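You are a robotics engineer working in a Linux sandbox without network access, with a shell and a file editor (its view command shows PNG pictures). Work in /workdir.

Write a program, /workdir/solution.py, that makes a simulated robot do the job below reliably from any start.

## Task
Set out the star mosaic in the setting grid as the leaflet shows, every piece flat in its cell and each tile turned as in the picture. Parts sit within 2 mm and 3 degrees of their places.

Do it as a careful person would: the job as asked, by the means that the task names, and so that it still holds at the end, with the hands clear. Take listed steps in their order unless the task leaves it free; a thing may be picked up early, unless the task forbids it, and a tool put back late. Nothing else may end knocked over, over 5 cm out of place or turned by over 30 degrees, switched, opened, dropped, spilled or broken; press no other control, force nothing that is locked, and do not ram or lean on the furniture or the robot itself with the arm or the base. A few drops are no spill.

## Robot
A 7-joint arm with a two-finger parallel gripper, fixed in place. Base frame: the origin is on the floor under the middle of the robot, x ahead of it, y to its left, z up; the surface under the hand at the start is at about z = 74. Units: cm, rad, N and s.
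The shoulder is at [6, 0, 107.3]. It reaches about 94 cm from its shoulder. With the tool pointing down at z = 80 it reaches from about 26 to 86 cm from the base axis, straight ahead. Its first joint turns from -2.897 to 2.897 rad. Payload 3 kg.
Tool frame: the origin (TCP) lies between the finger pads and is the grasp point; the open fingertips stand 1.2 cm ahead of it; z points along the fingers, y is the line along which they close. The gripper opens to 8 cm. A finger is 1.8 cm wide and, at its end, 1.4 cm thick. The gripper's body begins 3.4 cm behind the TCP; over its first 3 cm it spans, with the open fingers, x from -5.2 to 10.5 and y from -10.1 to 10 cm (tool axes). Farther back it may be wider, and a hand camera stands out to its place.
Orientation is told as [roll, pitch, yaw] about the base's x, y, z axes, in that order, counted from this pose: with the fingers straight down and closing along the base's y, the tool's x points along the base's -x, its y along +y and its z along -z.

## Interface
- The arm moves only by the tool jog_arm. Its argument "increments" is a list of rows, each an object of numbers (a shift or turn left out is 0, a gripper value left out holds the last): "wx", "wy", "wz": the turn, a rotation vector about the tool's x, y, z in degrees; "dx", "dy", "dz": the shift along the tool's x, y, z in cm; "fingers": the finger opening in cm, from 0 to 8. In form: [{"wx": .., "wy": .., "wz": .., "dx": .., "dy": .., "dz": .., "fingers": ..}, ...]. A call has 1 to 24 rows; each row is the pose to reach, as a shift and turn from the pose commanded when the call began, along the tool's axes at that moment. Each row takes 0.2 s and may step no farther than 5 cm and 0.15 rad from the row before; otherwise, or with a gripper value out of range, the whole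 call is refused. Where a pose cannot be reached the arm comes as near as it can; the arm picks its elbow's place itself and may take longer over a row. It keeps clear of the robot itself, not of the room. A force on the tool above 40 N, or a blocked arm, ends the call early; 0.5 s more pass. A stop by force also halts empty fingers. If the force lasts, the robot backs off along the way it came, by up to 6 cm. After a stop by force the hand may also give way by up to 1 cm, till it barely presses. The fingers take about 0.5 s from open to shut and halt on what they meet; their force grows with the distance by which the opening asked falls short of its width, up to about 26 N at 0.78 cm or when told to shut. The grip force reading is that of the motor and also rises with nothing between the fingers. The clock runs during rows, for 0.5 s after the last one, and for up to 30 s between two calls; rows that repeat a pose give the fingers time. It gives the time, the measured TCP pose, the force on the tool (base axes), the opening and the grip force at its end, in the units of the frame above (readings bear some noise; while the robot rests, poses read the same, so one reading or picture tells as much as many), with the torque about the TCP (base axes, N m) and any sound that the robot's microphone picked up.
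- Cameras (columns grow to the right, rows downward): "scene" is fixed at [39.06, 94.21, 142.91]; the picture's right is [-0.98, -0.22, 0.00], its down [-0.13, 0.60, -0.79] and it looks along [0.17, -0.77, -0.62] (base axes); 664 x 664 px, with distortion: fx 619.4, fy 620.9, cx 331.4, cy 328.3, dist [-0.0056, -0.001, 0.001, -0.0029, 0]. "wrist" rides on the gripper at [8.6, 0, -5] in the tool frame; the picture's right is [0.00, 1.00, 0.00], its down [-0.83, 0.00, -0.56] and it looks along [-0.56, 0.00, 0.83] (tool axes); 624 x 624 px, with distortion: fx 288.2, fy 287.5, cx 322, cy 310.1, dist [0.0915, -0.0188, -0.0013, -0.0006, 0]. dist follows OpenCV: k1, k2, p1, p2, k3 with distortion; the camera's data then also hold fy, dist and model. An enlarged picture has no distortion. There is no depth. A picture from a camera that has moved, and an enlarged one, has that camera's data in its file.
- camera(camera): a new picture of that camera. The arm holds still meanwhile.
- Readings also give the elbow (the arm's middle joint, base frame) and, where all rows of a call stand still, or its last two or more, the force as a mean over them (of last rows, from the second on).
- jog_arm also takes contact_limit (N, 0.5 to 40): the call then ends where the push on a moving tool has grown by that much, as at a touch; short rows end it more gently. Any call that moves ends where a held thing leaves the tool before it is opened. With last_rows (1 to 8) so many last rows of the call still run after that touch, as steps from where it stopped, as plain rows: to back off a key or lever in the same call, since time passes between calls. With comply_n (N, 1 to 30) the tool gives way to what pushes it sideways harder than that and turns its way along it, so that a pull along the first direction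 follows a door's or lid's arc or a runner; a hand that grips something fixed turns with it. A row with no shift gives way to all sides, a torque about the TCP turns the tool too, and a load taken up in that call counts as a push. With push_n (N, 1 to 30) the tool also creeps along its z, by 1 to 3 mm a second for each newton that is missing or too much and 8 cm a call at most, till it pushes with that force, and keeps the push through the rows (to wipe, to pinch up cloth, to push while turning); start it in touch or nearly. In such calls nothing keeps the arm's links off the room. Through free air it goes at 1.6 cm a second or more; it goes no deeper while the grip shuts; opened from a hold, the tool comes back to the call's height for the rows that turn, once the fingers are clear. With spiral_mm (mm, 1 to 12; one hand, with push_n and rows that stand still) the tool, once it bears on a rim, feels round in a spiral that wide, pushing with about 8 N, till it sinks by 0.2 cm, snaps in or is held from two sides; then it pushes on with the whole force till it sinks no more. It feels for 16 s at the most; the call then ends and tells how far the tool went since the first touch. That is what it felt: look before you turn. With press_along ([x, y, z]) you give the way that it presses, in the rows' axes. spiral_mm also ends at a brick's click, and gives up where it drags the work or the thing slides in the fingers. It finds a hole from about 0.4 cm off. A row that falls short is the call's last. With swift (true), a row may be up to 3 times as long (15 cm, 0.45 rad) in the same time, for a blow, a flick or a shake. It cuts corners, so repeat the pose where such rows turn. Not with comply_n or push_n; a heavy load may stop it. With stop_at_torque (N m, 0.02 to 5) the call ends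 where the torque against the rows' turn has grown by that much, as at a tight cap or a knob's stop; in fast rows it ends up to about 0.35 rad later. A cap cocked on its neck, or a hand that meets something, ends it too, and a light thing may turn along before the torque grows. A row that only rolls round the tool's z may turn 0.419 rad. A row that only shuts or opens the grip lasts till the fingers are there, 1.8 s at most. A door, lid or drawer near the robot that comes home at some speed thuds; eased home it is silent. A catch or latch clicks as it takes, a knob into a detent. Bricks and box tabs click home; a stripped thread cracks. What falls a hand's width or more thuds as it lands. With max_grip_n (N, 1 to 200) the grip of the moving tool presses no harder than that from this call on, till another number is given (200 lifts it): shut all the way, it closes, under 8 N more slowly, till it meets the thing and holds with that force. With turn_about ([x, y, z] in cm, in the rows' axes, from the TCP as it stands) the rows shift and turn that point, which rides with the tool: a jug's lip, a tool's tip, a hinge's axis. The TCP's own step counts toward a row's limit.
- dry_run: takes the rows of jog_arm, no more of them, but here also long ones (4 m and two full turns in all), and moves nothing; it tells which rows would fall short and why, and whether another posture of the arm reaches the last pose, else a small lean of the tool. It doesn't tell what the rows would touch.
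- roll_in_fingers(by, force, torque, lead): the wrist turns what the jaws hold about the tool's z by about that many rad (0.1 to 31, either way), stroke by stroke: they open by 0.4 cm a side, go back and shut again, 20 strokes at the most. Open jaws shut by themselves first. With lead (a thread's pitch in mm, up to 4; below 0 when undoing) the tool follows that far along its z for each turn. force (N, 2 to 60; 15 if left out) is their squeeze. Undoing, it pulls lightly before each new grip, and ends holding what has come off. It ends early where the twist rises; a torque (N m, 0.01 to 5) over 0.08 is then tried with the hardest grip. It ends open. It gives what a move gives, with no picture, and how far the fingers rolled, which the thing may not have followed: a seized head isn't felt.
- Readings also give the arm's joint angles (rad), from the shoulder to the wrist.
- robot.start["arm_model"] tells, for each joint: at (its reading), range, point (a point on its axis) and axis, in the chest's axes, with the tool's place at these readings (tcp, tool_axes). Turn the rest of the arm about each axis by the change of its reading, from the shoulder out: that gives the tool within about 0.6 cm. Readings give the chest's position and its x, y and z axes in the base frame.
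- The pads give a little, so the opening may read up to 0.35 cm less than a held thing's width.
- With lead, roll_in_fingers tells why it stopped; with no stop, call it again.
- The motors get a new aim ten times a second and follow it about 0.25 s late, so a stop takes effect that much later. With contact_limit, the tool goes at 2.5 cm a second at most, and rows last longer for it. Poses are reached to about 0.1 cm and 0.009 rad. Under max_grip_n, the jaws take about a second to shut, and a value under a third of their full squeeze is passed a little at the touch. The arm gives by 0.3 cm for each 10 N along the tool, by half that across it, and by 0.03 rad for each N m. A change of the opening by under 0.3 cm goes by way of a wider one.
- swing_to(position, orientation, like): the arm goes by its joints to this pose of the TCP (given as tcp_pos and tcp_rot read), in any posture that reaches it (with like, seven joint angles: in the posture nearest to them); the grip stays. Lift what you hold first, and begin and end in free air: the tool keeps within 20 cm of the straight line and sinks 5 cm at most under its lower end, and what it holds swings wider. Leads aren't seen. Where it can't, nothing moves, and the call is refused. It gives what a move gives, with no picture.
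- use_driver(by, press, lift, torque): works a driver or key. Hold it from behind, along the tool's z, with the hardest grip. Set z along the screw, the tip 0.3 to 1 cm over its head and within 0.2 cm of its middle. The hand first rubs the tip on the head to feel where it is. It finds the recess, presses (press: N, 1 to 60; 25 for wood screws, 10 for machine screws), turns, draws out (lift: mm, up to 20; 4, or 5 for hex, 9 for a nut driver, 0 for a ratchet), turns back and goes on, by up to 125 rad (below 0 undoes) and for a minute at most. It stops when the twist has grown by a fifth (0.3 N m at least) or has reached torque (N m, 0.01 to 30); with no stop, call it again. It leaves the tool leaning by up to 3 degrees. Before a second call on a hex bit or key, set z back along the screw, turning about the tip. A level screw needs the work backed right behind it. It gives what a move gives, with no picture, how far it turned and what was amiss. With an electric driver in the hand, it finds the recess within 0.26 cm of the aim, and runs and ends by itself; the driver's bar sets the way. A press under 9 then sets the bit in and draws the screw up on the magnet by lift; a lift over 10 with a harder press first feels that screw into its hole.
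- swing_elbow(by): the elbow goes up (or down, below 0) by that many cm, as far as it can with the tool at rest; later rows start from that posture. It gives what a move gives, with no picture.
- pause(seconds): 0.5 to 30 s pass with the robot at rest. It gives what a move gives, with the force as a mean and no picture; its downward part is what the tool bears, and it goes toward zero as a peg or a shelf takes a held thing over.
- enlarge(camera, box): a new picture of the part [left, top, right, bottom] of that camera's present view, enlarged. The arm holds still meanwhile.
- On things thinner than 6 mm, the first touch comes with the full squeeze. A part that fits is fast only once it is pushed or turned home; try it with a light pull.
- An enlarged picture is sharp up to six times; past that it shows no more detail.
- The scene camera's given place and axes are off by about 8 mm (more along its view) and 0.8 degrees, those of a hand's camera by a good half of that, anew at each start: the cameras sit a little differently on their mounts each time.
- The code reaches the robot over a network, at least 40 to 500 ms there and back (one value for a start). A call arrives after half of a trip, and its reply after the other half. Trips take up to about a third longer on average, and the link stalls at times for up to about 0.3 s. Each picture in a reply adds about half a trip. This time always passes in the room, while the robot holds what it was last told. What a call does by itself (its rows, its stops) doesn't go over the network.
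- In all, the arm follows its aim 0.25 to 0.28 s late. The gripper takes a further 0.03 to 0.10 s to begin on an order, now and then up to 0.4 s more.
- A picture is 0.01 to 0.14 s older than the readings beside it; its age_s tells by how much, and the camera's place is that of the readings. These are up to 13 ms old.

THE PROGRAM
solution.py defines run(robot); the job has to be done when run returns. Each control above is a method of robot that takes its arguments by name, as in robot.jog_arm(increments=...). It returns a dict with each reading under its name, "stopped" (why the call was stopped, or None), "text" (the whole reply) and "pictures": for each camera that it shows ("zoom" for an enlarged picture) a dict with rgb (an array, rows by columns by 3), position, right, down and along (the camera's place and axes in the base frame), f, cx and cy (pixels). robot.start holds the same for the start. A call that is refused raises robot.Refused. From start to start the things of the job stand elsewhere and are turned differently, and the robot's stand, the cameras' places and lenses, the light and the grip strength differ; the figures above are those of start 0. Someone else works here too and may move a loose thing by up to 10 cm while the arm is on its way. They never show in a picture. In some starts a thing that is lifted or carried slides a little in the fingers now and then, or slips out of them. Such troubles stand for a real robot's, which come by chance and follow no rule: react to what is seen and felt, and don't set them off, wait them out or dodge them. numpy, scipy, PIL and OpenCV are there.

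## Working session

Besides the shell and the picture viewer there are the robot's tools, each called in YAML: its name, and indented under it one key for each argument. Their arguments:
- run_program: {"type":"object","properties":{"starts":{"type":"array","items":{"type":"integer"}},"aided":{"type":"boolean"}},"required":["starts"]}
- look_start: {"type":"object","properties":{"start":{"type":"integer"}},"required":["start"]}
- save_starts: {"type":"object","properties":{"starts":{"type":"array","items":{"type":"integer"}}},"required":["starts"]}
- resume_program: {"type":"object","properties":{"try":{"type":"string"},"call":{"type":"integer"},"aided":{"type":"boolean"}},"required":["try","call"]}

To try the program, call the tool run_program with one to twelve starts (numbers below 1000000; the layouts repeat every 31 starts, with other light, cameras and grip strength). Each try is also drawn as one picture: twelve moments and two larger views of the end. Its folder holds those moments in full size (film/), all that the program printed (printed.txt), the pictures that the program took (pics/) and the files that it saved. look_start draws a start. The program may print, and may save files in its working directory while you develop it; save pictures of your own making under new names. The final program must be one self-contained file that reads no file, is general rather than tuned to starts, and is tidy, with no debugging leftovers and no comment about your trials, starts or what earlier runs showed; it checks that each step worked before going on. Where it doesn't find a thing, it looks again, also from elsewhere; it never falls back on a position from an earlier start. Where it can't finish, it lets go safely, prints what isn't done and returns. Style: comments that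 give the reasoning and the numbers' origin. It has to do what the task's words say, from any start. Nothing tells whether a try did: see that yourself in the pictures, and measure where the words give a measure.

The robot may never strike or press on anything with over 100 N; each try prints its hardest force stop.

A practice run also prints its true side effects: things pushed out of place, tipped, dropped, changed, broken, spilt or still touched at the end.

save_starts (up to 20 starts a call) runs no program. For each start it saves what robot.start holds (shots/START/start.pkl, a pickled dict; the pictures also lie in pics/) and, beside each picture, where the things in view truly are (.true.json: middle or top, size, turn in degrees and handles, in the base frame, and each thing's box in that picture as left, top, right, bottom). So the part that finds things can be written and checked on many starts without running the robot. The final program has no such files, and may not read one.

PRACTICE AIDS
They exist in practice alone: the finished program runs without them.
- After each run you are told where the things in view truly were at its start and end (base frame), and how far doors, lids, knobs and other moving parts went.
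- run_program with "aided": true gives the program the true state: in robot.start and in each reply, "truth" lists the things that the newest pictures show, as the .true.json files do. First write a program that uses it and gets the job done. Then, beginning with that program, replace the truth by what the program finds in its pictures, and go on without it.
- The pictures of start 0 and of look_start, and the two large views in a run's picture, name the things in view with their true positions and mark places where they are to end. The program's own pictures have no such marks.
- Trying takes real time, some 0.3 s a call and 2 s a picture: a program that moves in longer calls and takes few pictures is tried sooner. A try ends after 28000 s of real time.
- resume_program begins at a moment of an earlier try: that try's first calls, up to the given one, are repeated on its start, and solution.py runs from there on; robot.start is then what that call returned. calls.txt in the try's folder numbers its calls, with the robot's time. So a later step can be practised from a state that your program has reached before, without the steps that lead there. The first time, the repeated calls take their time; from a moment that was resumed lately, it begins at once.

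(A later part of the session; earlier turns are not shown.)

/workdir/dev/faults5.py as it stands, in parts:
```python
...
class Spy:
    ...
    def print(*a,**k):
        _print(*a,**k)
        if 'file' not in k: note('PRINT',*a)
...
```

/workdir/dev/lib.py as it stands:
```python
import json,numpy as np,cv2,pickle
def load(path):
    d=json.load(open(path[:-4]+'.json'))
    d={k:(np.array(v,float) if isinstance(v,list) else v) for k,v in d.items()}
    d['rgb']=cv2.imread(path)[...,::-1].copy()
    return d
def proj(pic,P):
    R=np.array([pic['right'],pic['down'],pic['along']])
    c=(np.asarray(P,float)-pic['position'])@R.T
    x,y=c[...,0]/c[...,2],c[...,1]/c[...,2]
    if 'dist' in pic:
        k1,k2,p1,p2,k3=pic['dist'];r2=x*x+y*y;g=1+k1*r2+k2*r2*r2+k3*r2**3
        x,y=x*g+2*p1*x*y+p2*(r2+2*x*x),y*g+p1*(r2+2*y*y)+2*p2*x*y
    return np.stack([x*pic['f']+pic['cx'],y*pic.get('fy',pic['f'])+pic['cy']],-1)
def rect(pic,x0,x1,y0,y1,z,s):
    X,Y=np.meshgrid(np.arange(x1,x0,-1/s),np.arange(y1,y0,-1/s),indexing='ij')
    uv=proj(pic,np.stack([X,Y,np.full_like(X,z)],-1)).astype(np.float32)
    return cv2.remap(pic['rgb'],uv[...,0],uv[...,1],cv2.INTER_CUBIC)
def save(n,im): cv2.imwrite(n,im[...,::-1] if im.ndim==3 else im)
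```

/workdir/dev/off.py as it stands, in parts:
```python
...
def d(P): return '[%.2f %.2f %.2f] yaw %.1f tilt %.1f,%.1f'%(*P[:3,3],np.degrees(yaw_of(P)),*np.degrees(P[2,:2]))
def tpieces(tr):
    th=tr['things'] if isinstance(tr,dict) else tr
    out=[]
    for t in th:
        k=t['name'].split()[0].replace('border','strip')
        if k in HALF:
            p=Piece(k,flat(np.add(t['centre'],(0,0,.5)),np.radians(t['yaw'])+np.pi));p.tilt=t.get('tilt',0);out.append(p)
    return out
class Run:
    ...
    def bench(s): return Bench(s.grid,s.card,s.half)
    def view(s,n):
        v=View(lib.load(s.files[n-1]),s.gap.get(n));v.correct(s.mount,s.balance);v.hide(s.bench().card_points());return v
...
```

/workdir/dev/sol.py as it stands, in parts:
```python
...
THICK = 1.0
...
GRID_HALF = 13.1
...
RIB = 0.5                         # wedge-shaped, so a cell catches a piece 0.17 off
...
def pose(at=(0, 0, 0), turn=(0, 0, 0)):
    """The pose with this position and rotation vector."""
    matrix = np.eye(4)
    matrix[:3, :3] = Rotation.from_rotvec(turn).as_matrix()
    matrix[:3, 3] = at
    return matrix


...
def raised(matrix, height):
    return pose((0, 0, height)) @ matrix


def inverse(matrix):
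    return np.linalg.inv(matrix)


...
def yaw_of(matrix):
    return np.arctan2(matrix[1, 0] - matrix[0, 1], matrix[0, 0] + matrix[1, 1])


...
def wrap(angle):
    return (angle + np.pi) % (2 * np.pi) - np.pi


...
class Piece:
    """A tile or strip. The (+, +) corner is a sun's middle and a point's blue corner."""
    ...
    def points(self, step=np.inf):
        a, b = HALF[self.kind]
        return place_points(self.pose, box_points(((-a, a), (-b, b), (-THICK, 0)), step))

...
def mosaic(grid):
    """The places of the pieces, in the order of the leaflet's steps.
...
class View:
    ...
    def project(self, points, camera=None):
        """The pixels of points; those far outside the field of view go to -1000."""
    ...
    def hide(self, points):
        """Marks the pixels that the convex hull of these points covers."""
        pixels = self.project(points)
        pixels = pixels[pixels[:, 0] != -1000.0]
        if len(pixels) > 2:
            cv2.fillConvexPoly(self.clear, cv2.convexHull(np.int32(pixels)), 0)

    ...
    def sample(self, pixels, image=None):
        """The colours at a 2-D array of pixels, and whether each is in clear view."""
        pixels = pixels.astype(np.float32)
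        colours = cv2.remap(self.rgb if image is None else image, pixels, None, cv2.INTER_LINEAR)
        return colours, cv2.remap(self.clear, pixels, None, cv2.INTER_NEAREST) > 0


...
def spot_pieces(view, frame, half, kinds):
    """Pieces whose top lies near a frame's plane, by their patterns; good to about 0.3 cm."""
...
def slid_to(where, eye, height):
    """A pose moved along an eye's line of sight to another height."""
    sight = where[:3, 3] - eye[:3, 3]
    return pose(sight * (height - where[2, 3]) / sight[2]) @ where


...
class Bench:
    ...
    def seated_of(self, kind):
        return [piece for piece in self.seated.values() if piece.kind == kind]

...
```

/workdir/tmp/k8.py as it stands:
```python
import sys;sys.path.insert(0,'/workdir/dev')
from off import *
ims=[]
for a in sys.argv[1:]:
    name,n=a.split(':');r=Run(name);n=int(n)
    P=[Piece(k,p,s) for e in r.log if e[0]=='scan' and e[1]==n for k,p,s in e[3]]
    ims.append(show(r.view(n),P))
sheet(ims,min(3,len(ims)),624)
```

View /workdir/tmp/a.png

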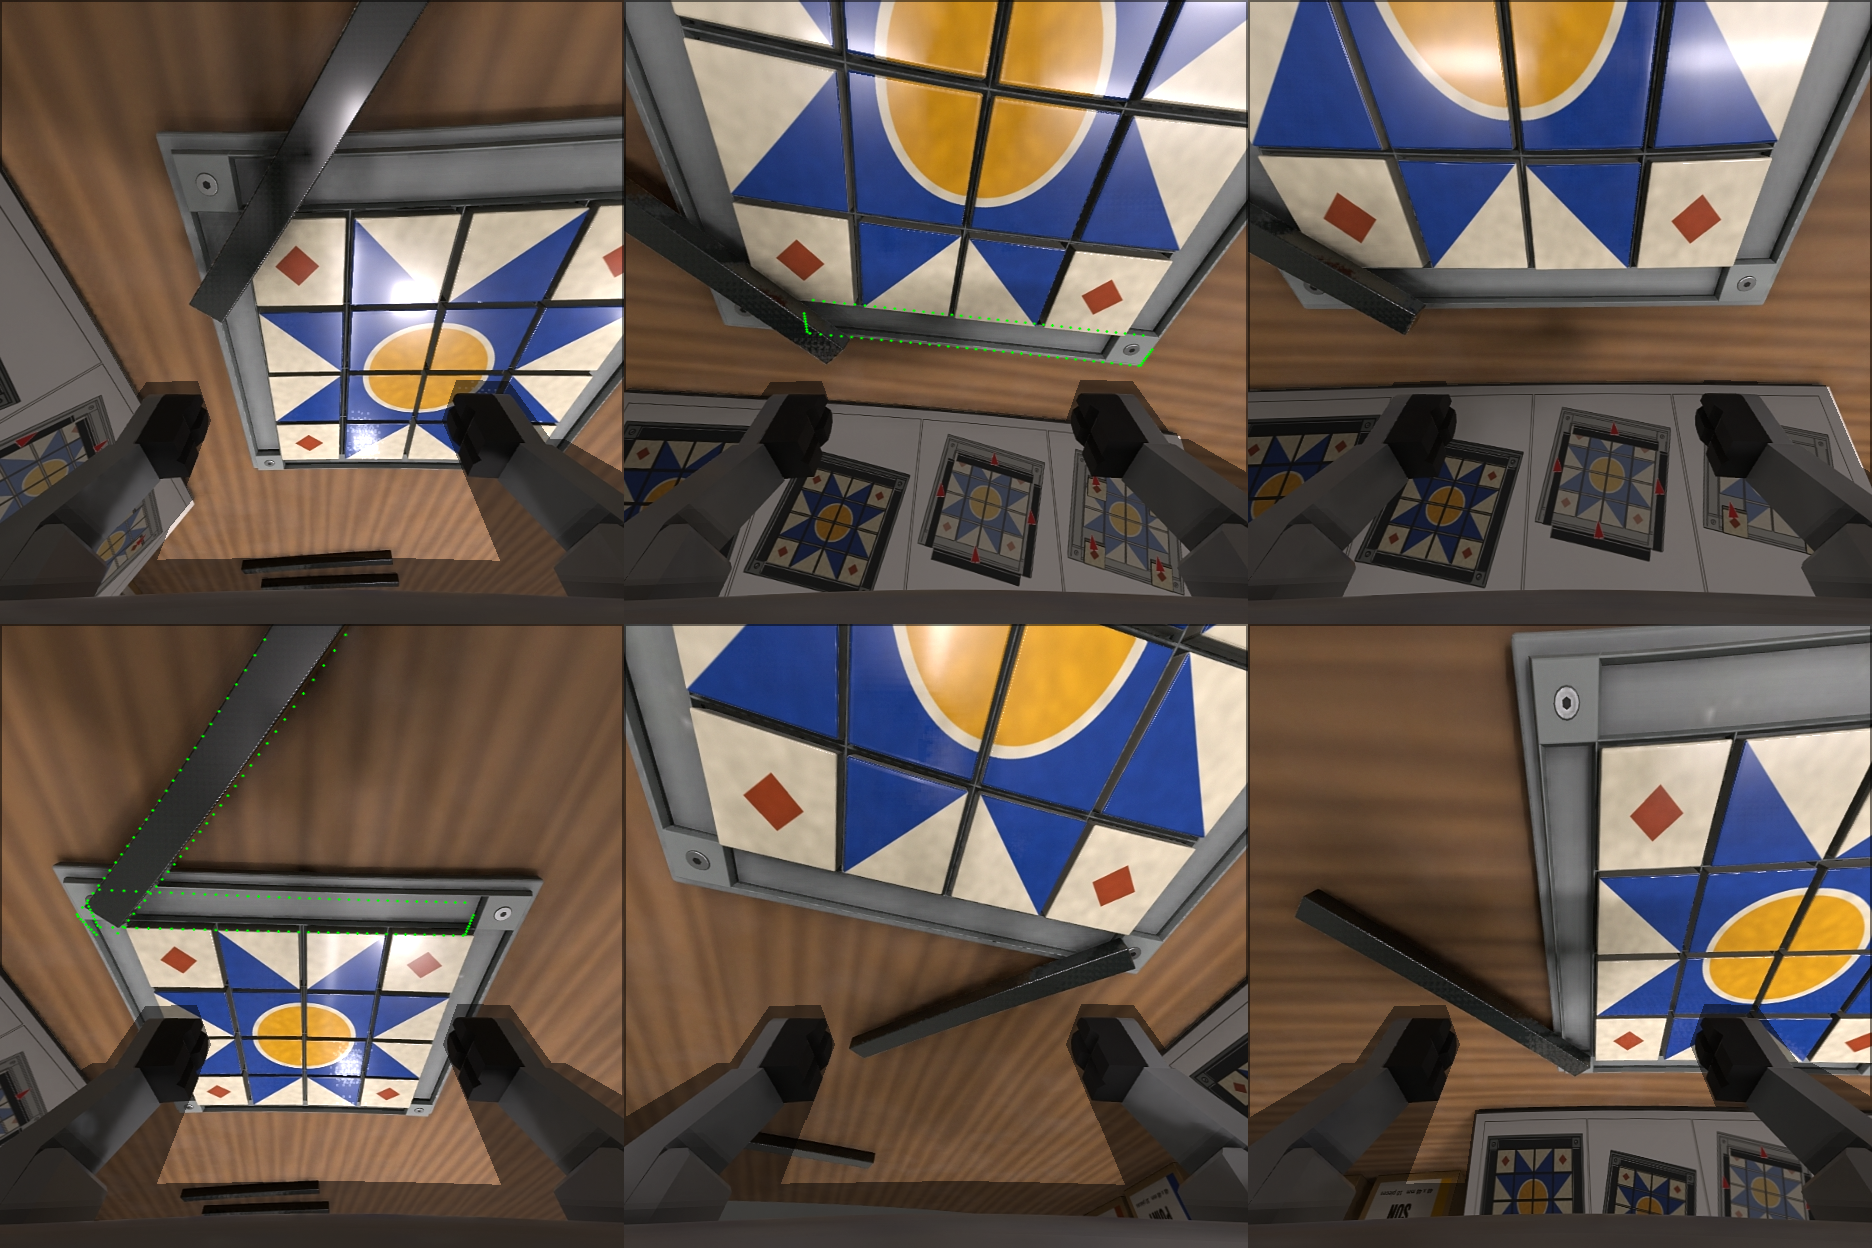

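```bash
cd /workdir; cat tmp/c3.py; sed -n '10,116p' dev/parts/2_view.py; sed -n '/^class Piece/,/^def mosaic/p' dev/parts/1_base.py; python - <<'EOF'
import sys;sys.path.insert(0,'/workdir/dev')
from off import *
r=Run('027_start160')
e=[e for e in r.log if e[0]=='call' and e[1]=='camera'][140]
print([t for t in (e[3]['truth']['things'] if isinstance(e[3]['truth'],dict) else e[3]['truth']) if 'strip' in t['name']])
EOF
```

```text
import sys;sys.path.insert(0,'/workdir/tmp')
from mc import *
name='025_start134'
r=Run(name);b=runbench(name);b.mark_spots();slots=mosaic(b.grid)
for t in slots[:6]: b.seated[t.name]=Piece(t.kind,t.pose)
b.loose=[]
ims=[]
for n in (36,37,38):
    v=r.view(n)
    fr=raised(b.grid,RIB+THICK)
    f=spot_pieces(v,fr,GRID_HALF+6,['point','diamond','strip'])
    print(n,[(p.kind,round(float(p.score),2),d(p.pose)) for p in f])
    true=Piece('point',flat((59.6,7.8,76.3),np.radians(68+180)))
    m=b.measure(v,true);print('  measure',m.score,d(m.pose))
    top=Map(v,fr,GRID_HALF+6,4.0);c=colour_classes(top)
    ims+=[cv2.resize(np.uint8(np.clip(x,0,255)),(456,456),interpolation=0) for x in (top.rgb,np.dstack([c['cream'],c['cream'],c['blue']])*255)]
    for pt in ((-1.2,-1.2),(-1.8,0),(0,-1.8),(1.2,1.2)):
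        t=Map(v,true.pose@pose((*pt,0)),0.4,4);print('    ',pt,t.rgb.mean((0,1)),t.warm.mean(),t.light.mean())
tile(ims,4)


class View:
    """A picture, the pose it was taken from, and which of its pixels show the table."""

    def __init__(self, picture, gap=None):
        self.raw, self.gap, self.stated = picture["rgb"], gap, camera_pose(picture)
        self.tool = self.stated @ inverse(STATED_MOUNT)
        self.focal = np.array([picture["f"], picture.get("fy", picture["f"])], float)
        self.centre = np.array([picture["cx"], picture["cy"]]) - 0.5   # from pixel edges to middles
        self.dist = picture.get("dist", np.zeros(5))
        self.correct(np.eye(4), 1.0)

    def correct(self, mount, balance):
        """Applies the camera's error on its mount and a colour balance."""
        self.camera, self.rgb = self.stated @ mount, (self.raw * balance).astype(np.float32)
        self.clear = np.zeros(self.raw.shape[:2], np.uint8)
        self.clear[2:-2, 2:-2] = 1
        if self.gap is not None:
            self.hide_hand(self.gap)

    def project(self, points, camera=None):
        """The pixels of points; those far outside the field of view go to -1000."""
        local = place_points(inverse(self.camera if camera is None else camera), points)
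        depth = np.maximum(local[..., 2], 1e-3)
        x, y = local[..., 0] / depth, local[..., 1] / depth
        r2 = x * x + y * y
        k1, k2, p1, p2, k3 = self.dist
        radial = 1 + r2 * (k1 + r2 * (k2 + r2 * k3))
        bent = np.stack([x * radial + 2 * p1 * x * y + p2 * (r2 + 2 * x * x),
                         y * radial + p1 * (r2 + 2 * y * y) + 2 * p2 * x * y], -1)
        return np.where(r2[..., None] < 3.5, bent * self.focal + self.centre, -1000.0)

    def hide(self, points):
        """Marks the pixels that the convex hull of these points covers."""
        pixels = self.project(points)
        pixels = pixels[pixels[:, 0] != -1000.0]
        if len(pixels) > 2:
            cv2.fillConvexPoly(self.clear, cv2.convexHull(np.int32(pixels)), 0)

    def hide_hand(self, gap):
        for side in (-1, 1):
            pad = ((-1.0, 1.0), (gap / 2 + 0.03, gap / 2 + 1.55), (-1.0, TIP + 0.1))
            root = ((-1.3, 1.3), (gap / 2 + 0.2, gap / 2 + 3.0), (-3.6, -2.2))
            neck = ((-1.1, 1.1), (gap / 2 + 0.1, gap / 2 + 1.8), (-1.0, -0.6))
            for boxes in ((pad,), (neck, root)):
                corners = np.vstack([box_points(box) for box in boxes]) * (1, side, 1)
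                self.hide(place_points(self.tool, corners))
        self.hide(place_points(self.tool, box_points(((-3, 2.2), (-10, 10), (-7, -3.3)), 1.0)))

    def sample(self, pixels, image=None):
        """The colours at a 2-D array of pixels, and whether each is in clear view."""
        pixels = pixels.astype(np.float32)
        colours = cv2.remap(self.rgb if image is None else image, pixels, None, cv2.INTER_LINEAR)
        return colours, cv2.remap(self.clear, pixels, None, cv2.INTER_NEAREST) > 0


class Map:
    """A view as seen from straight above: the plane of a frame, to scale.

    Rows run along the frame's x and columns along its y.
    """

    def __init__(self, view, frame, half, scale):
        self.frame, self.scale = frame, scale
        self.middle = np.round(np.multiply(half, scale) * np.ones(2)).astype(int)
        index = np.stack(np.indices(2 * self.middle + 1), -1)
        self.points = self.point(index)
        # Smoothing first keeps fine grain from folding into the coarser map.
        distance = np.linalg.norm(view.camera[:3, 3] - frame[:3, 3])
        blur = 0.35 * view.focal[0] / distance / scale
        image = cv2.GaussianBlur(view.rgb, (0, 0), blur) if blur > 0.5 else view.rgb
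        self.rgb, self.seen = view.sample(view.project(self.points), image)
        self.light = self.rgb.mean(-1) + 2
        red, green, blue = np.moveaxis(self.rgb + 2, -1, 0)
        self.warm, self.red = (red - blue) / (red + blue), (red - green) / (red + green)

    def point(self, index):
        level = (np.asarray(index) - self.middle) / self.scale
        return level @ self.frame[:3, :2].T + self.frame[:3, 3]

    def stencil(self, radius, yaw):
        """The x and y of a template's pixels, in a frame turned by yaw against the map's."""
        count = int(np.ceil(radius * self.scale))
        u, v = (np.indices((2 * count + 1,) * 2) - count) / self.scale
        return u * np.cos(yaw) + v * np.sin(yaw), v * np.cos(yaw) - u * np.sin(yaw)


def correlator(image, radius):
    """A function that slides a centred template (up to this radius) over the image."""
    shape = [fft.next_fast_len(size + 2 * radius + 1, True) for size in image.shape]
    spectrum = fft.rfft2(image.astype(np.float32), shape)

    def correlate(template):
        start = template.shape[0] // 2
        product = spectrum * fft.rfft2(template[::-1, ::-1].astype(np.float32), shape)
        whole = fft.irfft2(product, shape)
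        return whole[start:start + image.shape[0], start:start + image.shape[1]]
    return correlate


def unit_sum(weights):
    return weights / weights.sum()


# ---------------------------------------------------------------- the grid and the leaflet

class Piece:
    """A tile or strip. The (+, +) corner is a sun's middle and a point's blue corner."""

    def __init__(self, kind, where, score=0.0, failures=0, doubts=0):
        self.kind, self.pose, self.score = kind, where, score
        self.failures = failures   # grasps and looks that came to nothing
        self.doubts = doubts       # grows with each look that should have shown it and did not

    def points(self, step=np.inf):
        a, b = HALF[self.kind]
        return place_points(self.pose, box_points(((-a, a), (-b, b), (-THICK, 0)), step))

    def top_at(self, points, margin):
        """The height of the top face at these points, or -inf beside it."""
        normal, middle = self.pose[:3, 2], self.pose[:3, 3]
        level = points[..., :2] - middle[:2]
        rise = -(level @ normal[:2]) / normal[2]
        local = level @ self.pose[:2, :2] + rise[..., None] * self.pose[2, :2]
        over = np.all(np.abs(local) < np.add(HALF[self.kind], margin), -1)
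        return np.where(over, middle[2] + rise, -np.inf)


Slot = namedtuple("Slot", "name kind pose")


def mosaic(grid):
[{'name': 'border strip', 'centre': [74.6, 55.3, 74.5], 'size': [20.4, 1.8, 1.0], 'yaw': 5.0, 'tilt': 0, 'foot_top_z': [74.0, 75.0]}, {'name': 'border strip', 'centre': [76.3, 47.3, 74.5], 'size': [20.4, 1.8, 1.0], 'yaw': 8.0, 'tilt': 0, 'foot_top_z': [74.0, 75.0]}, {'name': 'border strip', 'centre': [71.8, -8.5, 75.2], 'size': [20.4, 1.8, 1.0], 'yaw': 46.0, 'tilt': 5, 'foot_top_z': [74.0, 76.5]}]
```

```bash
cd /workdir; cat > tmp/s2.py <<'EOF'
import sys;sys.path.insert(0,'/workdir/dev')
from off import *
for s in range(158,166):
    r=Run(f'027_start{s}');cams=[e for e in r.log if e[0]=='call' and e[1]=='camera'];seen={}
    for i,e in enumerate(cams):
        tr=e[3].get('truth') or [];tr=tr['things'] if isinstance(tr,dict) else tr
        for t in tr:
            if 'strip' in t['name'] and 74.6<t['centre'][2]<77 and not (abs(t['centre'][2]-75.3)<0.05 and t['tilt']==0) and r.gap.get(i+1,8)>5:
                seen.setdefault((tuple(np.round(t['centre'],0)),round(t['yaw']/3)*3,round(t['tilt']/3)*3),[]).append(i+1)
    print(s,'; '.join('%s y%d t%d: %s'%(np.int32(k[0][:2]),k[1],k[2],v if len(v)<4 else '%d..%d'%(v[0],v[-1])) for k,v in seen.items()))
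EOF
python tmp/s2.py
```

```text
158 [80  8] y87 t24: [112, 113]; [80  9] y90 t3: [114]; [68 25] y0 t90: 117..595
159 [73 -3] y54 t9: 132..135; [60 30] y-45 t6: [149, 150]; [58 19] y-69 t12: 151..158; [57 19] y-84 t12: [163, 164]; [57 22] y-87 t18: 165..168; [57 22] y-87 t21: 173..181; [57 24] y-84 t18: 182..188; [57 24] y-69 t18: 190..200; [59 19] y-93 t0: 201..223; [61 16] y-108 t0: 224..235
160 [72 -8] y45 t6: 137..145; [74 -4] y51 t9: [146, 147]; [75 -4] y54 t9: 152..157; [74 -4] y36 t9: 162..165; [74 -3] y27 t12: 170..179; [80 10] y-90 t6: [181, 182]; [74 -3] y24 t0: [181]; [74 -4] y27 t0: [182]; [74 -4] y27 t12: [183, 184, 185]
161 [75 -6] y42 t6: [124, 125]; [77 -2] y51 t12: 126..129; [78 -2] y42 t0: 134..138; [78 -3] y42 t9: 143..164
162 [ 72 -10] y42 t3: [113, 114]; [58 24] y-72 t9: 131..135; [58 24] y-75 t9: 136..172; [57 12] y-84 t12: [136, 137]; [57 11] y-84 t12: 138..144; [57 10] y-81 t12: [145, 146, 147]; [57 11] y-81 t12: [148]; [63 14] y-117 t0: 173..184; [68 -2] y-180 t0: [185, 186]
163 
164 [ 45 -57] y-6 t6: [122, 123]; [ 61 -51] y36 t12: 124..127; [ 61 -52] y39 t12: [128]; [ 62 -52] y42 t0: [129]; [ 47 -50] y-45 t90: 150..193; [ 47 -49] y-45 t90: 153..192; [ 47 -49] y-48 t90: 164..196
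165 [78  6] y81 t0: 127..131; [68 25] y0 t90: 137..178; [57 11] y-90 t3: [145, 146]; [68 21] y0 t180: 180..216
```

```bash
cd /workdir; python tmp/k8.py 027_start158:117 027_start158:125 027_start164:150 027_start164:156 027_start165:138 027_start165:182; grep -n "FAULT\|injected" runs/027_start158/trace.txt | tail -8 | cut -c1-120;  awk '/p136/{p=1} /p186/{p=0} p' runs/027_start165/trace.txt | grep -v "cannot pass\|held\|TRUE\|scan . $" | cut -c8-110
```

```text
379:1273.4 p116 FAULT 13 [68.12 21.53 78.14] yaw -0.0 tilt -0.0,0.0
380:1279.1 p116 PRINT step 6, strip 2: injected slip
393:1318.2 p120 FAULT 10 [64.05 34.80 78.14] yaw 2.6 tilt 0.0,0.0
394:1323.6 p120 PRINT step 6, strip 2: injected slip
431:1461.0 p133 FAULT 25 [56.93 8.62 78.14] yaw -93.3 tilt -0.0,-0.0
432:1469.7 p133 PRINT step 6, strip 3: injected slip
529:1813.9 p205 FAULT 3 [56.62 10.03 78.14] yaw 90.0 tilt -0.0,0.0
530:1816.6 p205 PRINT step 6, strip 3: injected slip
p136 scan 3 st0.62@60,40,75.0
p136 plan set strip 0.62 [60.41 39.51 75.02] yaw 5.1 tilt -0.0,0.0 | grasp [58.74 39.36 75.62] yaw 5.1 
p136 covered? False
p136 FAULT 11 [68.17 21.56 78.12] yaw 0.0 tilt 0.0,0.0
p136 PRINT step 6, strip 2: injected slip
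p136 RECOVER 1.5
p138 inspect 0.99 [0.03 -0.00 -0.00] yaw -0.1 tilt -0.0,0.0
p138 proud None
p138 PRINT step 6, strip 2: the piece is not felt at its cell
p138 RECOVER -1.3
p140 scan 2 st1.00@70,-36,75.0
p140 plan set strip 1.00 [70.04 -35.75 75.02] yaw 167.1 tilt 0.0,-0.0 | grasp [68.40 -35.38 75.62] yaw 
p141   down True [-0.09 0.01 0.54] yaw 0.1 tilt 0.1,0.1 lag [ 0.1  -0.01 -0.  ]
p142 inspect 0.99 [0.04 -0.08 0.00] yaw -0.2 tilt -0.0,0.0
p142 proud 0.005
p142 ===== step 6, strip 3
p143 scan 1 st0.80@70,55,75.0
p143 plan slide strip 0.80 [69.50 55.45 75.02] yaw 14.1 tilt 0.0,0.0 | grasp [67.80 55.12 76.66] yaw 10
p144 scan 1 st0.72@61,53,75.0
p144 plan set strip 0.72 [60.86 53.33 75.02] yaw 14.3 tilt 0.0,-0.0 | grasp [59.24 52.91 75.62] yaw 14.
p144 covered? False
p144 FAULT 24 [56.68 10.05 78.12] yaw -90.0 tilt 0.0,-0.0
p144 PRINT step 6, strip 3: injected slip
p144 RECOVER 0
p145 scan 1 st0.79@57,10,76.1
p146 inspect 0.64 [-1.19 -0.07 0.33] yaw 0.3 tilt -0.7,-0.0
p146 proud 0.315
p146 NUDGE from [-1.07 -0.09 0.38] yaw 0.6 tilt -1.4,-0.0
p147 inspect 0.98 [0.02 -0.06 0.00] yaw 0.1 tilt -0.0,0.0
p147 proud -0.015
p147 ===== step 6, strip 4
p147 SURVEY
p155 scan 1 st0.61@68,24,75.0
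p157 SURVEY
p165 scan 1 st0.64@68,24,75.0
p167 SURVEY
p170 scan 1 st0.55@68,25,75.0
p171 scan 1 st0.51@68,25,75.0
p171 plan slide strip 0.51 [68.33 24.71 75.02] yaw 4.3 tilt -0.0,0.0 | grasp [65.47 24.49 76.22] yaw 90
p171 PRINT step 6, strip 4: the piece is not felt where it was seen
p171 RECOVER 0
p173 SURVEY
p176 scan 1 st0.52@68,25,75.0
p178 scan 1 st0.50@68,25,75.0
p178 plan slide strip 0.50 [67.80 24.78 75.02] yaw -1.3 tilt 0.0,0.0 | grasp [65.04 24.85 76.22] yaw 90
p179 scan 1 st0.61@68,27,75.0
p179 plan set strip 0.61 [67.89 26.57 75.02] yaw 0.1 tilt 0.0,-0.0 | grasp [69.57 26.57 75.62] yaw -179
p179 covered? False
p179 FAULT 6 [67.99 16.24 78.12] yaw 0.1 tilt 0.0,-0.0
p179 PRINT step 6, strip 4: injected slip
p179 RECOVER 1.5
p180 SURVEY
```

View /workdir/tmp/a.png

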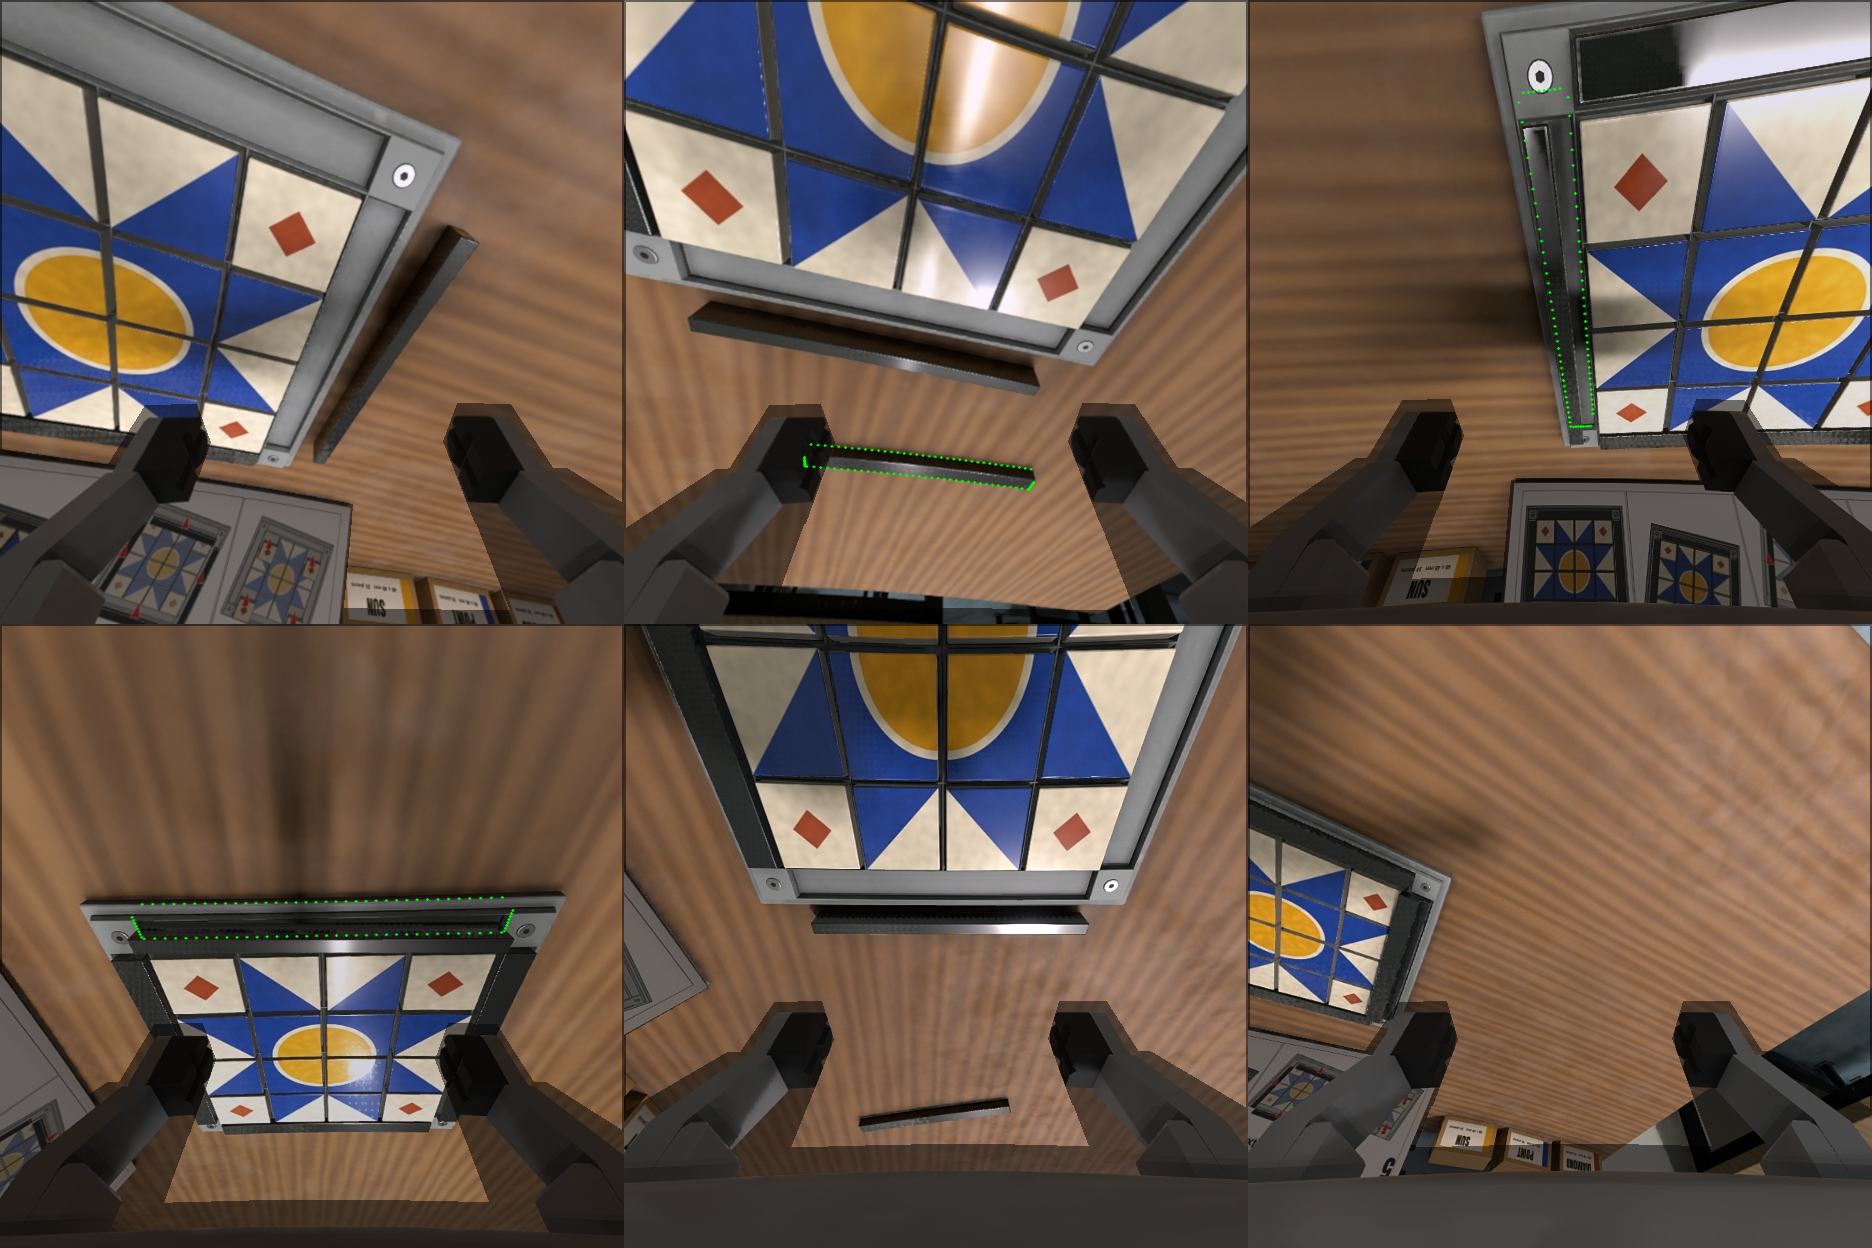

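```bash
cd /workdir; cat > tmp/sb.py <<'EOF'
import sys;sys.path.insert(0,'/workdir/dev')
from off import *
def cases(names):
    for name in names:
        r=Run(name);cams=[e for e in r.log if e[0]=='call' and e[1]=='camera']
        starts=[int(l.split()[1][1:]) for l in open(r.dir+'/trace.txt') if '=====' in l]
        slots=mosaic(r.grid)
        for e in r.log:
            if e[0]!='scan' or len(starts)<17 or e[1]<=starts[16] or e[1]>starts[16]+95: continue
            n=e[1];k=sum(s<n for s in starts)-1
            b=r.bench()
            for t in slots[:k]: b.seated[t.name]=Piece(t.kind,t.pose)
            tr=cams[n-1][3].get('truth') or [];tr=tr['things'] if isinstance(tr,dict) else tr
            T=[p for p in tpieces(tr) if p.kind=='strip']
            odd=[p for p in T if p.pose[2,3]>75.1 and not (abs(p.pose[2,3]-75.8)<0.05 and p.tilt==0)]
            yield name,n,r,b,e[2],T,odd,e[3]
def matches(f,p,v,across=1.5,along=4):
    g=slid_to(f.pose,v.camera,p.pose[2,3]);o=inverse(p.pose)@g
    return abs(o[0,3])<along and abs(o[1,3])<across and abs(wrap(2*yaw_of(o)))/2<0.25
if __name__=='__main__':
  for name,n,r,b,args,T,odd,logged in cases([f'027_start{s}' for s in (158,159,160,161,162,164,165)]):
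    if not odd: continue
    v=r.view(n);centre,half=args[:2]
    for piece in b.seated_of("strip"): v.hide(piece.points(2.0))
    finds=spot_pieces(v,raised(b.grid,RIB+THICK),GRID_HALF+8,['strip'])
    for p in odd:
        top=p.points(1.2);top=top[top[:,2]>=np.median(top[:,2])];vis=v.sample(v.project(top)[None])[1].mean()
        sight=v.camera[:3,3]-p.pose[:3,3]
        if vis<0.6 or sight[2]<0.6*np.linalg.norm(sight): continue
        m=[f.score for f in finds if matches(f,p,v)];g=[f.score for f in finds if not any(matches(f,q,v,3,12) for q in T)]
        l=[s for k,P,s in logged if matches(Piece(k,P),p,v)]
        print(name[-3:],n,'%.0f,%.0f t%d'%(*p.pose[:2,3],p.tilt),'vis%.2f d%.0f'%(vis,np.linalg.norm(sight)),'spot%.2f'%max(m+[0]),'ghost%.2f'%max(g+[0]),'fit%.2f'%max(l+[0]),end=' | ')
EOF
time python tmp/sb.py
```

```text
158 112 80,8 t25 vis1.00 d17 spot0.69 ghost0.00 fit0.62 | 158 117 68,25 t90 vis1.00 d20 spot0.55 ghost0.00 fit0.00 | 158 119 68,25 t90 vis1.00 d19 spot0.52 ghost0.40 fit0.00 | 158 121 68,25 t90 vis0.94 d21 spot0.58 ghost0.00 fit0.58 | 158 123 68,25 t90 vis1.00 d19 spot0.53 ghost0.00 fit0.00 | 158 125 68,25 t90 vis1.00 d19 spot0.52 ghost0.40 fit0.00 | 158 131 68,25 t90 vis1.00 d19 spot0.48 ghost0.00 fit0.00 | 158 138 68,25 t90 vis0.93 d40 spot0.46 ghost0.00 fit0.79 | 158 139 68,25 t90 vis1.00 d15 spot0.47 ghost0.00 fit0.00 | 158 140 68,25 t90 vis1.00 d19 spot0.47 ghost0.00 fit0.00 | 158 142 68,25 t90 vis0.93 d40 spot0.43 ghost0.00 fit0.61 | 158 143 68,25 t90 vis1.00 d15 spot0.47 ghost0.00 fit0.00 | 158 144 68,25 t90 vis1.00 d19 spot0.48 ghost0.00 fit0.00 | 158 146 68,25 t90 vis0.93 d39 spot0.43 ghost0.00 fit0.60 | 158 147 68,25 t90 vis1.00 d15 spot0.46 ghost0.00 fit0.00 | 158 148 68,25 t90 vis1.00 d19 spot0.48 ghost0.00 fit0.00 | 158 150 68,25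 t90 vis0.93 d39 spot0.42 ghost0.00 fit0.83 | 158 151 68,25 t90 vis1.00 d15 spot0.46 ghost0.00 fit0.00 | 158 152 68,25 t90 vis1.00 d19 spot0.47 ghost0.00 fit0.00 | 158 154 68,25 t90 vis0.96 d39 spot0.44 ghost0.00 fit0.84 | 158 155 68,25 t90 vis1.00 d15 spot0.47 ghost0.00 fit0.00 | 158 156 68,25 t90 vis1.00 d19 spot0.47 ghost0.00 fit0.00 | 158 158 68,25 t90 vis0.94 d39 spot0.43 ghost0.00 fit0.82 | 158 159 68,25 t90 vis1.00 d15 spot0.46 ghost0.00 fit0.00 | 158 160 68,25 t90 vis1.00 d19 spot0.47 ghost0.00 fit0.00 | 158 161 68,25 t90 vis1.00 d17 spot0.52 ghost0.00 fit0.00 | 158 163 68,25 t90 vis0.93 d39 spot0.42 ghost0.00 fit0.82 | 158 164 68,25 t90 vis1.00 d15 spot0.46 ghost0.00 fit0.00 | 158 165 68,25 t90 vis1.00 d19 spot0.47 ghost0.00 fit0.00 | 158 167 68,25 t90 vis0.93 d40 spot0.43 ghost0.00 fit0.63 | 158 168 68,25 t90 vis1.00 d15 spot0.45 ghost0.00 fit0.00 | 158 169 68,25 t90 vis1.00 d19 spot0.48 ghost0.00 fit0.00 | 158 171 68,25 t90 vis0.93 d39 spot0.44 ghost0.00 fit0.79 | 158 172 68,25 t90 vis1.00 d15 spot0.45 ghost0.00 fit0.00 | 158 173 68,25 t90 vis1.00 d19 spot0.47 ghost0.00 fit0.00 | 158 175 68,25 t90 vis0.93 d40 spot0.45 ghost0.00 fit0.52 | 158 176 68,25 t90 vis1.00 d15 spot0.46 ghost0.00 fit0.00 | 158 177 68,25 t90 vis1.00 d19 spot0.47 ghost0.00 fit0.00 | 158 179 68,25 t90 vis0.96 d40 spot0.44 ghost0.00 fit0.84 | 158 180 68,25 t90 vis1.00 d15 spot0.46 ghost0.00 fit0.00 | 158 181 68,25 t90 vis1.00 d19 spot0.47 ghost0.00 fit0.00 | 158 183 68,25 t90 vis0.93 d39 spot0.45 ghost0.00 fit0.82 | 158 184 68,25 t90 vis1.00 d15 spot0.46 ghost0.00 fit0.00 | 158 185 68,25 t90 vis1.00 d19 spot0.47 ghost0.00 fit0.00 | 158 186 68,25 t90 vis1.00 d16 spot0.45 ghost0.00 fit0.00 | 158 188 68,25 t90 vis0.93 d40 spot0.43 ghost0.00 fit0.77 | 158 189 68,25 t90 vis1.00 d15 spot0.45 ghost0.00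 fit0.00 | 158 190 68,25 t90 vis1.00 d19 spot0.47 ghost0.00 fit0.00 | 158 192 68,25 t90 vis0.93 d39 spot0.43 ghost0.00 fit0.83 | 158 193 68,25 t90 vis1.00 d15 spot0.45 ghost0.00 fit0.00 | 158 194 68,25 t90 vis1.00 d19 spot0.46 ghost0.00 fit0.00 | 158 196 68,25 t90 vis0.93 d39 spot0.44 ghost0.00 fit0.00 | 158 201 68,25 t90 vis1.00 d30 spot0.00 ghost0.66 fit0.00 | 158 202 68,25 t90 vis1.00 d42 spot0.54 ghost0.45 fit0.00 | 158 204 68,25 t90 vis0.93 d27 spot0.53 ghost0.57 fit1.00 | 159 132 73,-3 t9 vis0.87 d16 spot0.73 ghost0.00 fit0.00 | 159 135 73,-3 t9 vis1.00 d16 spot0.56 ghost0.46 fit0.93 | 159 149 60,30 t7 vis0.98 d20 spot0.61 ghost0.00 fit0.68 | 159 150 60,30 t7 vis0.98 d16 spot0.57 ghost0.00 fit0.93 | 159 153 58,19 t12 vis0.61 d15 spot0.43 ghost0.00 fit0.00 | 159 155 58,19 t12 vis0.93 d33 spot0.52 ghost0.00 fit0.00 | 159 156 58,19 t12 vis0.91 d35 spot0.46 ghost0.00 fit0.00 | 159 167 57,22 t18 vis0.63 d21 spot0.00 ghost0.49 fit0.00 | 159 177 57,22 t20 vis0.85 d22 spot0.61 ghost0.84 fit0.69 | 159 178 57,22 t20 vis1.00 d15 spot0.77 ghost0.74 fit0.00 | 159 179 57,22 t20 vis0.96 d19 spot0.53 ghost0.47 fit0.00 | 159 180 57,22 t20 vis0.96 d15 spot0.74 ghost0.45 fit0.00 | 159 187 57,24 t18 vis0.72 d23 spot0.00 ghost0.83 fit0.00 | 159 192 57,24 t19 vis0.91 d31 spot0.00 ghost0.00 fit0.00 | 159 193 57,24 t19 vis0.91 d36 spot0.00 ghost0.43 fit0.00 | 159 197 57,24 t19 vis0.83 d34 spot0.59 ghost0.41 fit0.00 | 159 198 57,24 t19 vis0.91 d38 spot0.70 ghost0.00 fit0.94 | 159 199 57,24 t19 vis0.93 d16 spot0.43 ghost0.00 fit0.00 | 159 200 57,24 t19 vis0.91 d19 spot0.67 ghost0.46 fit0.94 | 159 201 59,19 t0 vis0.81 d18 spot0.69 ghost0.00 fit0.00 | 159 203 59,19 t0 vis0.83 d34 spot0.72 ghost0.00 fit0.00 | 159 204 59,19 t0 vis0.91 d36 spot0.73 ghost0.43 fit0.00 | 159 208 59,19 t0 vis0.69 d34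 spot0.66 ghost0.00 fit0.00 | 159 209 59,19 t0 vis0.89 d40 spot0.68 ghost0.00 fit0.00 | 159 211 59,19 t0 vis0.74 d20 spot0.42 ghost0.00 fit0.00 | 159 214 59,19 t0 vis0.76 d18 spot0.68 ghost0.00 fit0.00 | 159 215 59,19 t0 vis0.74 d21 spot0.46 ghost0.00 fit0.00 | 159 220 59,19 t0 vis0.70 d18 spot0.65 ghost0.00 fit0.00 | 159 222 59,19 t0 vis0.85 d21 spot0.67 ghost0.00 fit0.85 | 159 223 59,19 t0 vis0.89 d17 spot0.70 ghost0.00 fit0.95 | 159 224 61,16 t0 vis0.83 d18 spot0.68 ghost0.43 fit0.00 | 160 137 72,-8 t5 vis0.70 d13 spot0.53 ghost0.56 fit0.83 | 160 138 72,-8 t5 vis0.72 d14 spot0.00 ghost0.55 fit0.86 | 160 139 72,-8 t5 vis1.00 d16 spot0.00 ghost0.47 fit0.96 | 160 140 72,-8 t5 vis0.76 d15 spot0.00 ghost0.55 fit0.89 | 160 141 72,-8 t5 vis1.00 d21 spot0.68 ghost0.00 fit0.00 | 160 142 72,-8 t5 vis0.74 d17 spot0.00 ghost0.53 fit0.68 | 160 143 72,-8 t5 vis1.00 d21 spot0.62 ghost0.00 fit0.00 | 160 144 72,-8 t5 vis1.00 d23 spot0.68 ghost0.00 fit0.64 | 160 145 72,-8 t5 vis1.00 d17 spot0.64 ghost0.00 fit0.85 | 160 146 74,-4 t8 vis0.65 d13 spot0.44 ghost0.46 fit0.00 | 160 156 75,-4 t8 vis0.91 d27 spot0.73 ghost0.87 fit0.00 | 160 170 74,-3 t13 vis0.65 d17 spot0.59 ghost0.42 fit0.00 | 161 124 75,-6 t7 vis0.85 d17 spot0.78 ghost0.44 fit0.90 | 161 125 75,-6 t7 vis1.00 d16 spot0.80 ghost0.00 fit1.00 | 161 126 77,-2 t11 vis0.72 d12 spot0.00 ghost0.41 fit0.00 | 161 134 78,-2 t1 vis0.61 d18 spot0.54 ghost0.46 fit0.00 | 161 148 78,-3 t10 vis0.61 d20 spot0.54 ghost0.00 fit0.00 | 161 155 78,-3 t10 vis0.67 d20 spot0.58 ghost0.47 fit0.00 | 161 164 78,-3 t10 vis0.74 d21 spot0.66 ghost0.41 fit0.00 | 162 113 72,-10 t4 vis0.70 d13 spot0.52 ghost0.53 fit0.61 | 162 114 72,-10 t4 vis1.00 d16 spot0.00 ghost0.51 fit0.99 | 162 136 57,12 t11 vis0.98 d16 spot0.54 ghost0.00 fit0.78 | 162 139 57,11 t11 vis0.94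 d17 spot0.48 ghost0.00 fit0.62 | 162 140 57,11 t11 vis0.96 d16 spot0.48 ghost0.00 fit0.69 | 162 141 57,11 t11 vis1.00 d17 spot0.00 ghost0.00 fit0.00 | 162 142 57,11 t11 vis0.98 d18 spot0.50 ghost0.00 fit0.71 | 162 143 57,11 t11 vis1.00 d15 spot0.52 ghost0.00 fit0.69 | 162 146 57,10 t11 vis1.00 d17 spot0.44 ghost0.00 fit0.68 | 162 156 58,24 t9 vis0.89 d32 spot0.69 ghost0.00 fit0.00 | 162 157 58,24 t9 vis0.89 d37 spot0.63 ghost0.00 fit0.00 | 162 161 58,24 t9 vis0.87 d34 spot0.66 ghost0.00 fit0.66 | 162 162 58,24 t9 vis0.87 d16 spot0.62 ghost0.00 fit0.00 | 162 163 58,24 t9 vis0.91 d17 spot0.68 ghost0.00 fit0.00 | 162 165 58,24 t9 vis0.89 d32 spot0.68 ghost0.00 fit0.00 | 162 166 58,24 t9 vis0.89 d37 spot0.63 ghost0.00 fit0.00 | 162 170 58,24 t9 vis0.87 d34 spot0.66 ghost0.00 fit0.91 | 162 171 58,24 t9 vis0.87 d16 spot0.62 ghost0.00 fit0.00 | 162 172 58,24 t9 vis0.91 d18 spot0.67 ghost0.00 fit0.94 | 162 173 63,14 t0 vis0.83 d18 spot0.69 ghost0.00 fit0.00 | 162 175 63,14 t0 vis0.63 d37 spot0.51 ghost0.00 fit0.00 | 162 176 63,14 t0 vis0.89 d37 spot0.70 ghost0.00 fit0.00 | 162 179 63,14 t0 vis0.72 d41 spot0.00 ghost0.40 fit0.00 | 162 180 63,14 t0 vis0.76 d35 spot0.66 ghost0.00 fit0.00 | 162 181 63,14 t0 vis0.78 d44 spot0.65 ghost0.00 fit0.00 | 162 183 63,14 t0 vis0.85 d19 spot0.62 ghost0.00 fit0.99 | 162 184 63,14 t0 vis0.87 d16 spot0.71 ghost0.00 fit0.98 | 162 185 68,-2 t1 vis0.96 d16 spot0.66 ghost0.00 fit0.97 | 164 122 45,-57 t5 vis0.89 d18 spot0.68 ghost0.40 fit0.95 | 164 123 45,-57 t5 vis1.00 d16 spot0.68 ghost0.00 fit1.00 | 164 124 61,-51 t12 vis0.94 d15 spot0.68 ghost0.00 fit0.93 | 164 125 61,-51 t12 vis1.00 d16 spot0.46 ghost0.54 fit0.00 | 164 126 61,-51 t12 vis1.00 d20 spot0.75 ghost0.00 fit0.91 | 164 150 47,-50 t90 vis1.00 d17 spot0.65 ghost0.00 fit0.65 | 164 155 47,-49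 t90 vis0.96 d16 spot0.68 ghost0.00 fit0.74 | 164 156 47,-49 t90 vis0.96 d16 spot0.64 ghost0.00 fit0.79 | 164 157 47,-49 t90 vis1.00 d16 spot0.81 ghost0.00 fit0.63 | 164 162 47,-50 t90 vis1.00 d18 spot0.65 ghost0.00 fit0.79 | 164 167 47,-49 t90 vis0.96 d16 spot0.71 ghost0.00 fit0.77 | 164 168 47,-49 t90 vis0.96 d17 spot0.63 ghost0.00 fit0.76 | 164 169 47,-49 t90 vis1.00 d16 spot0.80 ghost0.00 fit0.65 | 164 174 47,-49 t90 vis1.00 d18 spot0.69 ghost0.00 fit0.78 | 164 176 47,-50 t90 vis0.96 d16 spot0.56 ghost0.00 fit0.72 | 164 177 47,-50 t90 vis0.96 d15 spot0.58 ghost0.00 fit0.63 | 164 178 47,-50 t90 vis1.00 d17 spot0.80 ghost0.00 fit0.76 | 164 179 47,-50 t90 vis1.00 d16 spot0.80 ghost0.00 fit0.71 | 164 180 47,-50 t90 vis1.00 d18 spot0.65 ghost0.00 fit0.68 | 164 183 47,-50 t90 vis0.96 d16 spot0.56 ghost0.00 fit0.89 | 164 185 47,-50 t90 vis1.00 d17 spot0.80 ghost0.00 fit0.75 | 164 190 47,-49 t90 vis1.00 d17 spot0.68 ghost0.00 fit0.77 | 164 195 47,-49 t90 vis0.96 d16 spot0.71 ghost0.00 fit0.77 | 164 196 47,-49 t90 vis0.94 d16 spot0.62 ghost0.00 fit0.77 | 165 127 78,6 t0 vis1.00 d16 spot0.64 ghost0.00 fit0.97 | 165 128 78,6 t0 vis1.00 d17 spot0.59 ghost0.00 fit0.98 | 165 129 78,6 t0 vis0.94 d15 spot0.51 ghost0.00 fit0.60 | 165 130 78,6 t0 vis1.00 d17 spot0.56 ghost0.55 fit0.00 | 165 131 78,6 t0 vis1.00 d19 spot0.71 ghost0.00 fit0.93 | 165 137 68,25 t90 vis1.00 d19 spot0.60 ghost0.00 fit0.00 | 165 139 68,25 t90 vis1.00 d16 spot0.46 ghost0.50 fit0.00 | 165 145 57,11 t2 vis0.96 d18 spot0.53 ghost0.40 fit0.79 | 165 149 68,25 t90 vis0.76 d40 spot0.47 ghost0.00 fit0.00 | 165 150 68,25 t90 vis0.85 d44 spot0.67 ghost0.00 fit0.00 | 165 154 68,25 t90 vis1.00 d31 spot0.68 ghost0.00 fit0.00 | 165 155 68,25 t90 vis1.00 d43 spot0.90 ghost0.00 fit0.61 | 165 156 68,25 t90 vis1.00 d16 spot0.69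 ghost0.00 fit0.00 | 165 157 68,25 t90 vis1.00 d20 spot0.58 ghost0.00 fit0.00 | 165 159 68,25 t90 vis0.76 d40 spot0.48 ghost0.00 fit0.00 | 165 160 68,25 t90 vis0.87 d44 spot0.72 ghost0.00 fit0.00 | 165 164 68,25 t90 vis1.00 d31 spot0.66 ghost0.00 fit0.00 | 165 165 68,25 t90 vis1.00 d43 spot0.90 ghost0.00 fit0.64 | 165 166 68,25 t90 vis1.00 d16 spot0.65 ghost0.00 fit0.00 | 165 167 68,25 t90 vis1.00 d20 spot0.54 ghost0.00 fit0.00 | 165 169 68,25 t90 vis0.76 d40 spot0.48 ghost0.00 fit0.00 | 165 170 68,25 t90 vis0.85 d44 spot0.71 ghost0.00 fit0.55 | 165 171 68,25 t90 vis1.00 d16 spot0.66 ghost0.00 fit0.51 | 165 172 68,25 t90 vis1.00 d20 spot0.44 ghost0.00 fit0.00 | 165 173 68,25 t90 vis1.00 d18 spot0.58 ghost0.00 fit0.00 | 165 175 68,25 t90 vis0.76 d40 spot0.47 ghost0.00 fit0.00 | 165 176 68,25 t90 vis0.87 d44 spot0.73 ghost0.00 fit0.52 | 165 177 68,25 t90 vis1.00 d16 spot0.66 ghost0.00 fit0.00 | 165 178 68,25 t90 vis1.00 d20 spot0.56 ghost0.00 fit0.50 | 165 187 68,21 t180 vis0.61 d31 spot0.62 ghost0.00 fit0.00 | 165 188 68,21 t180 vis0.61 d44 spot0.64 ghost0.00 fit0.00 | 
real	0m36.727s
user	0m35.684s
sys	0m0.204s
```

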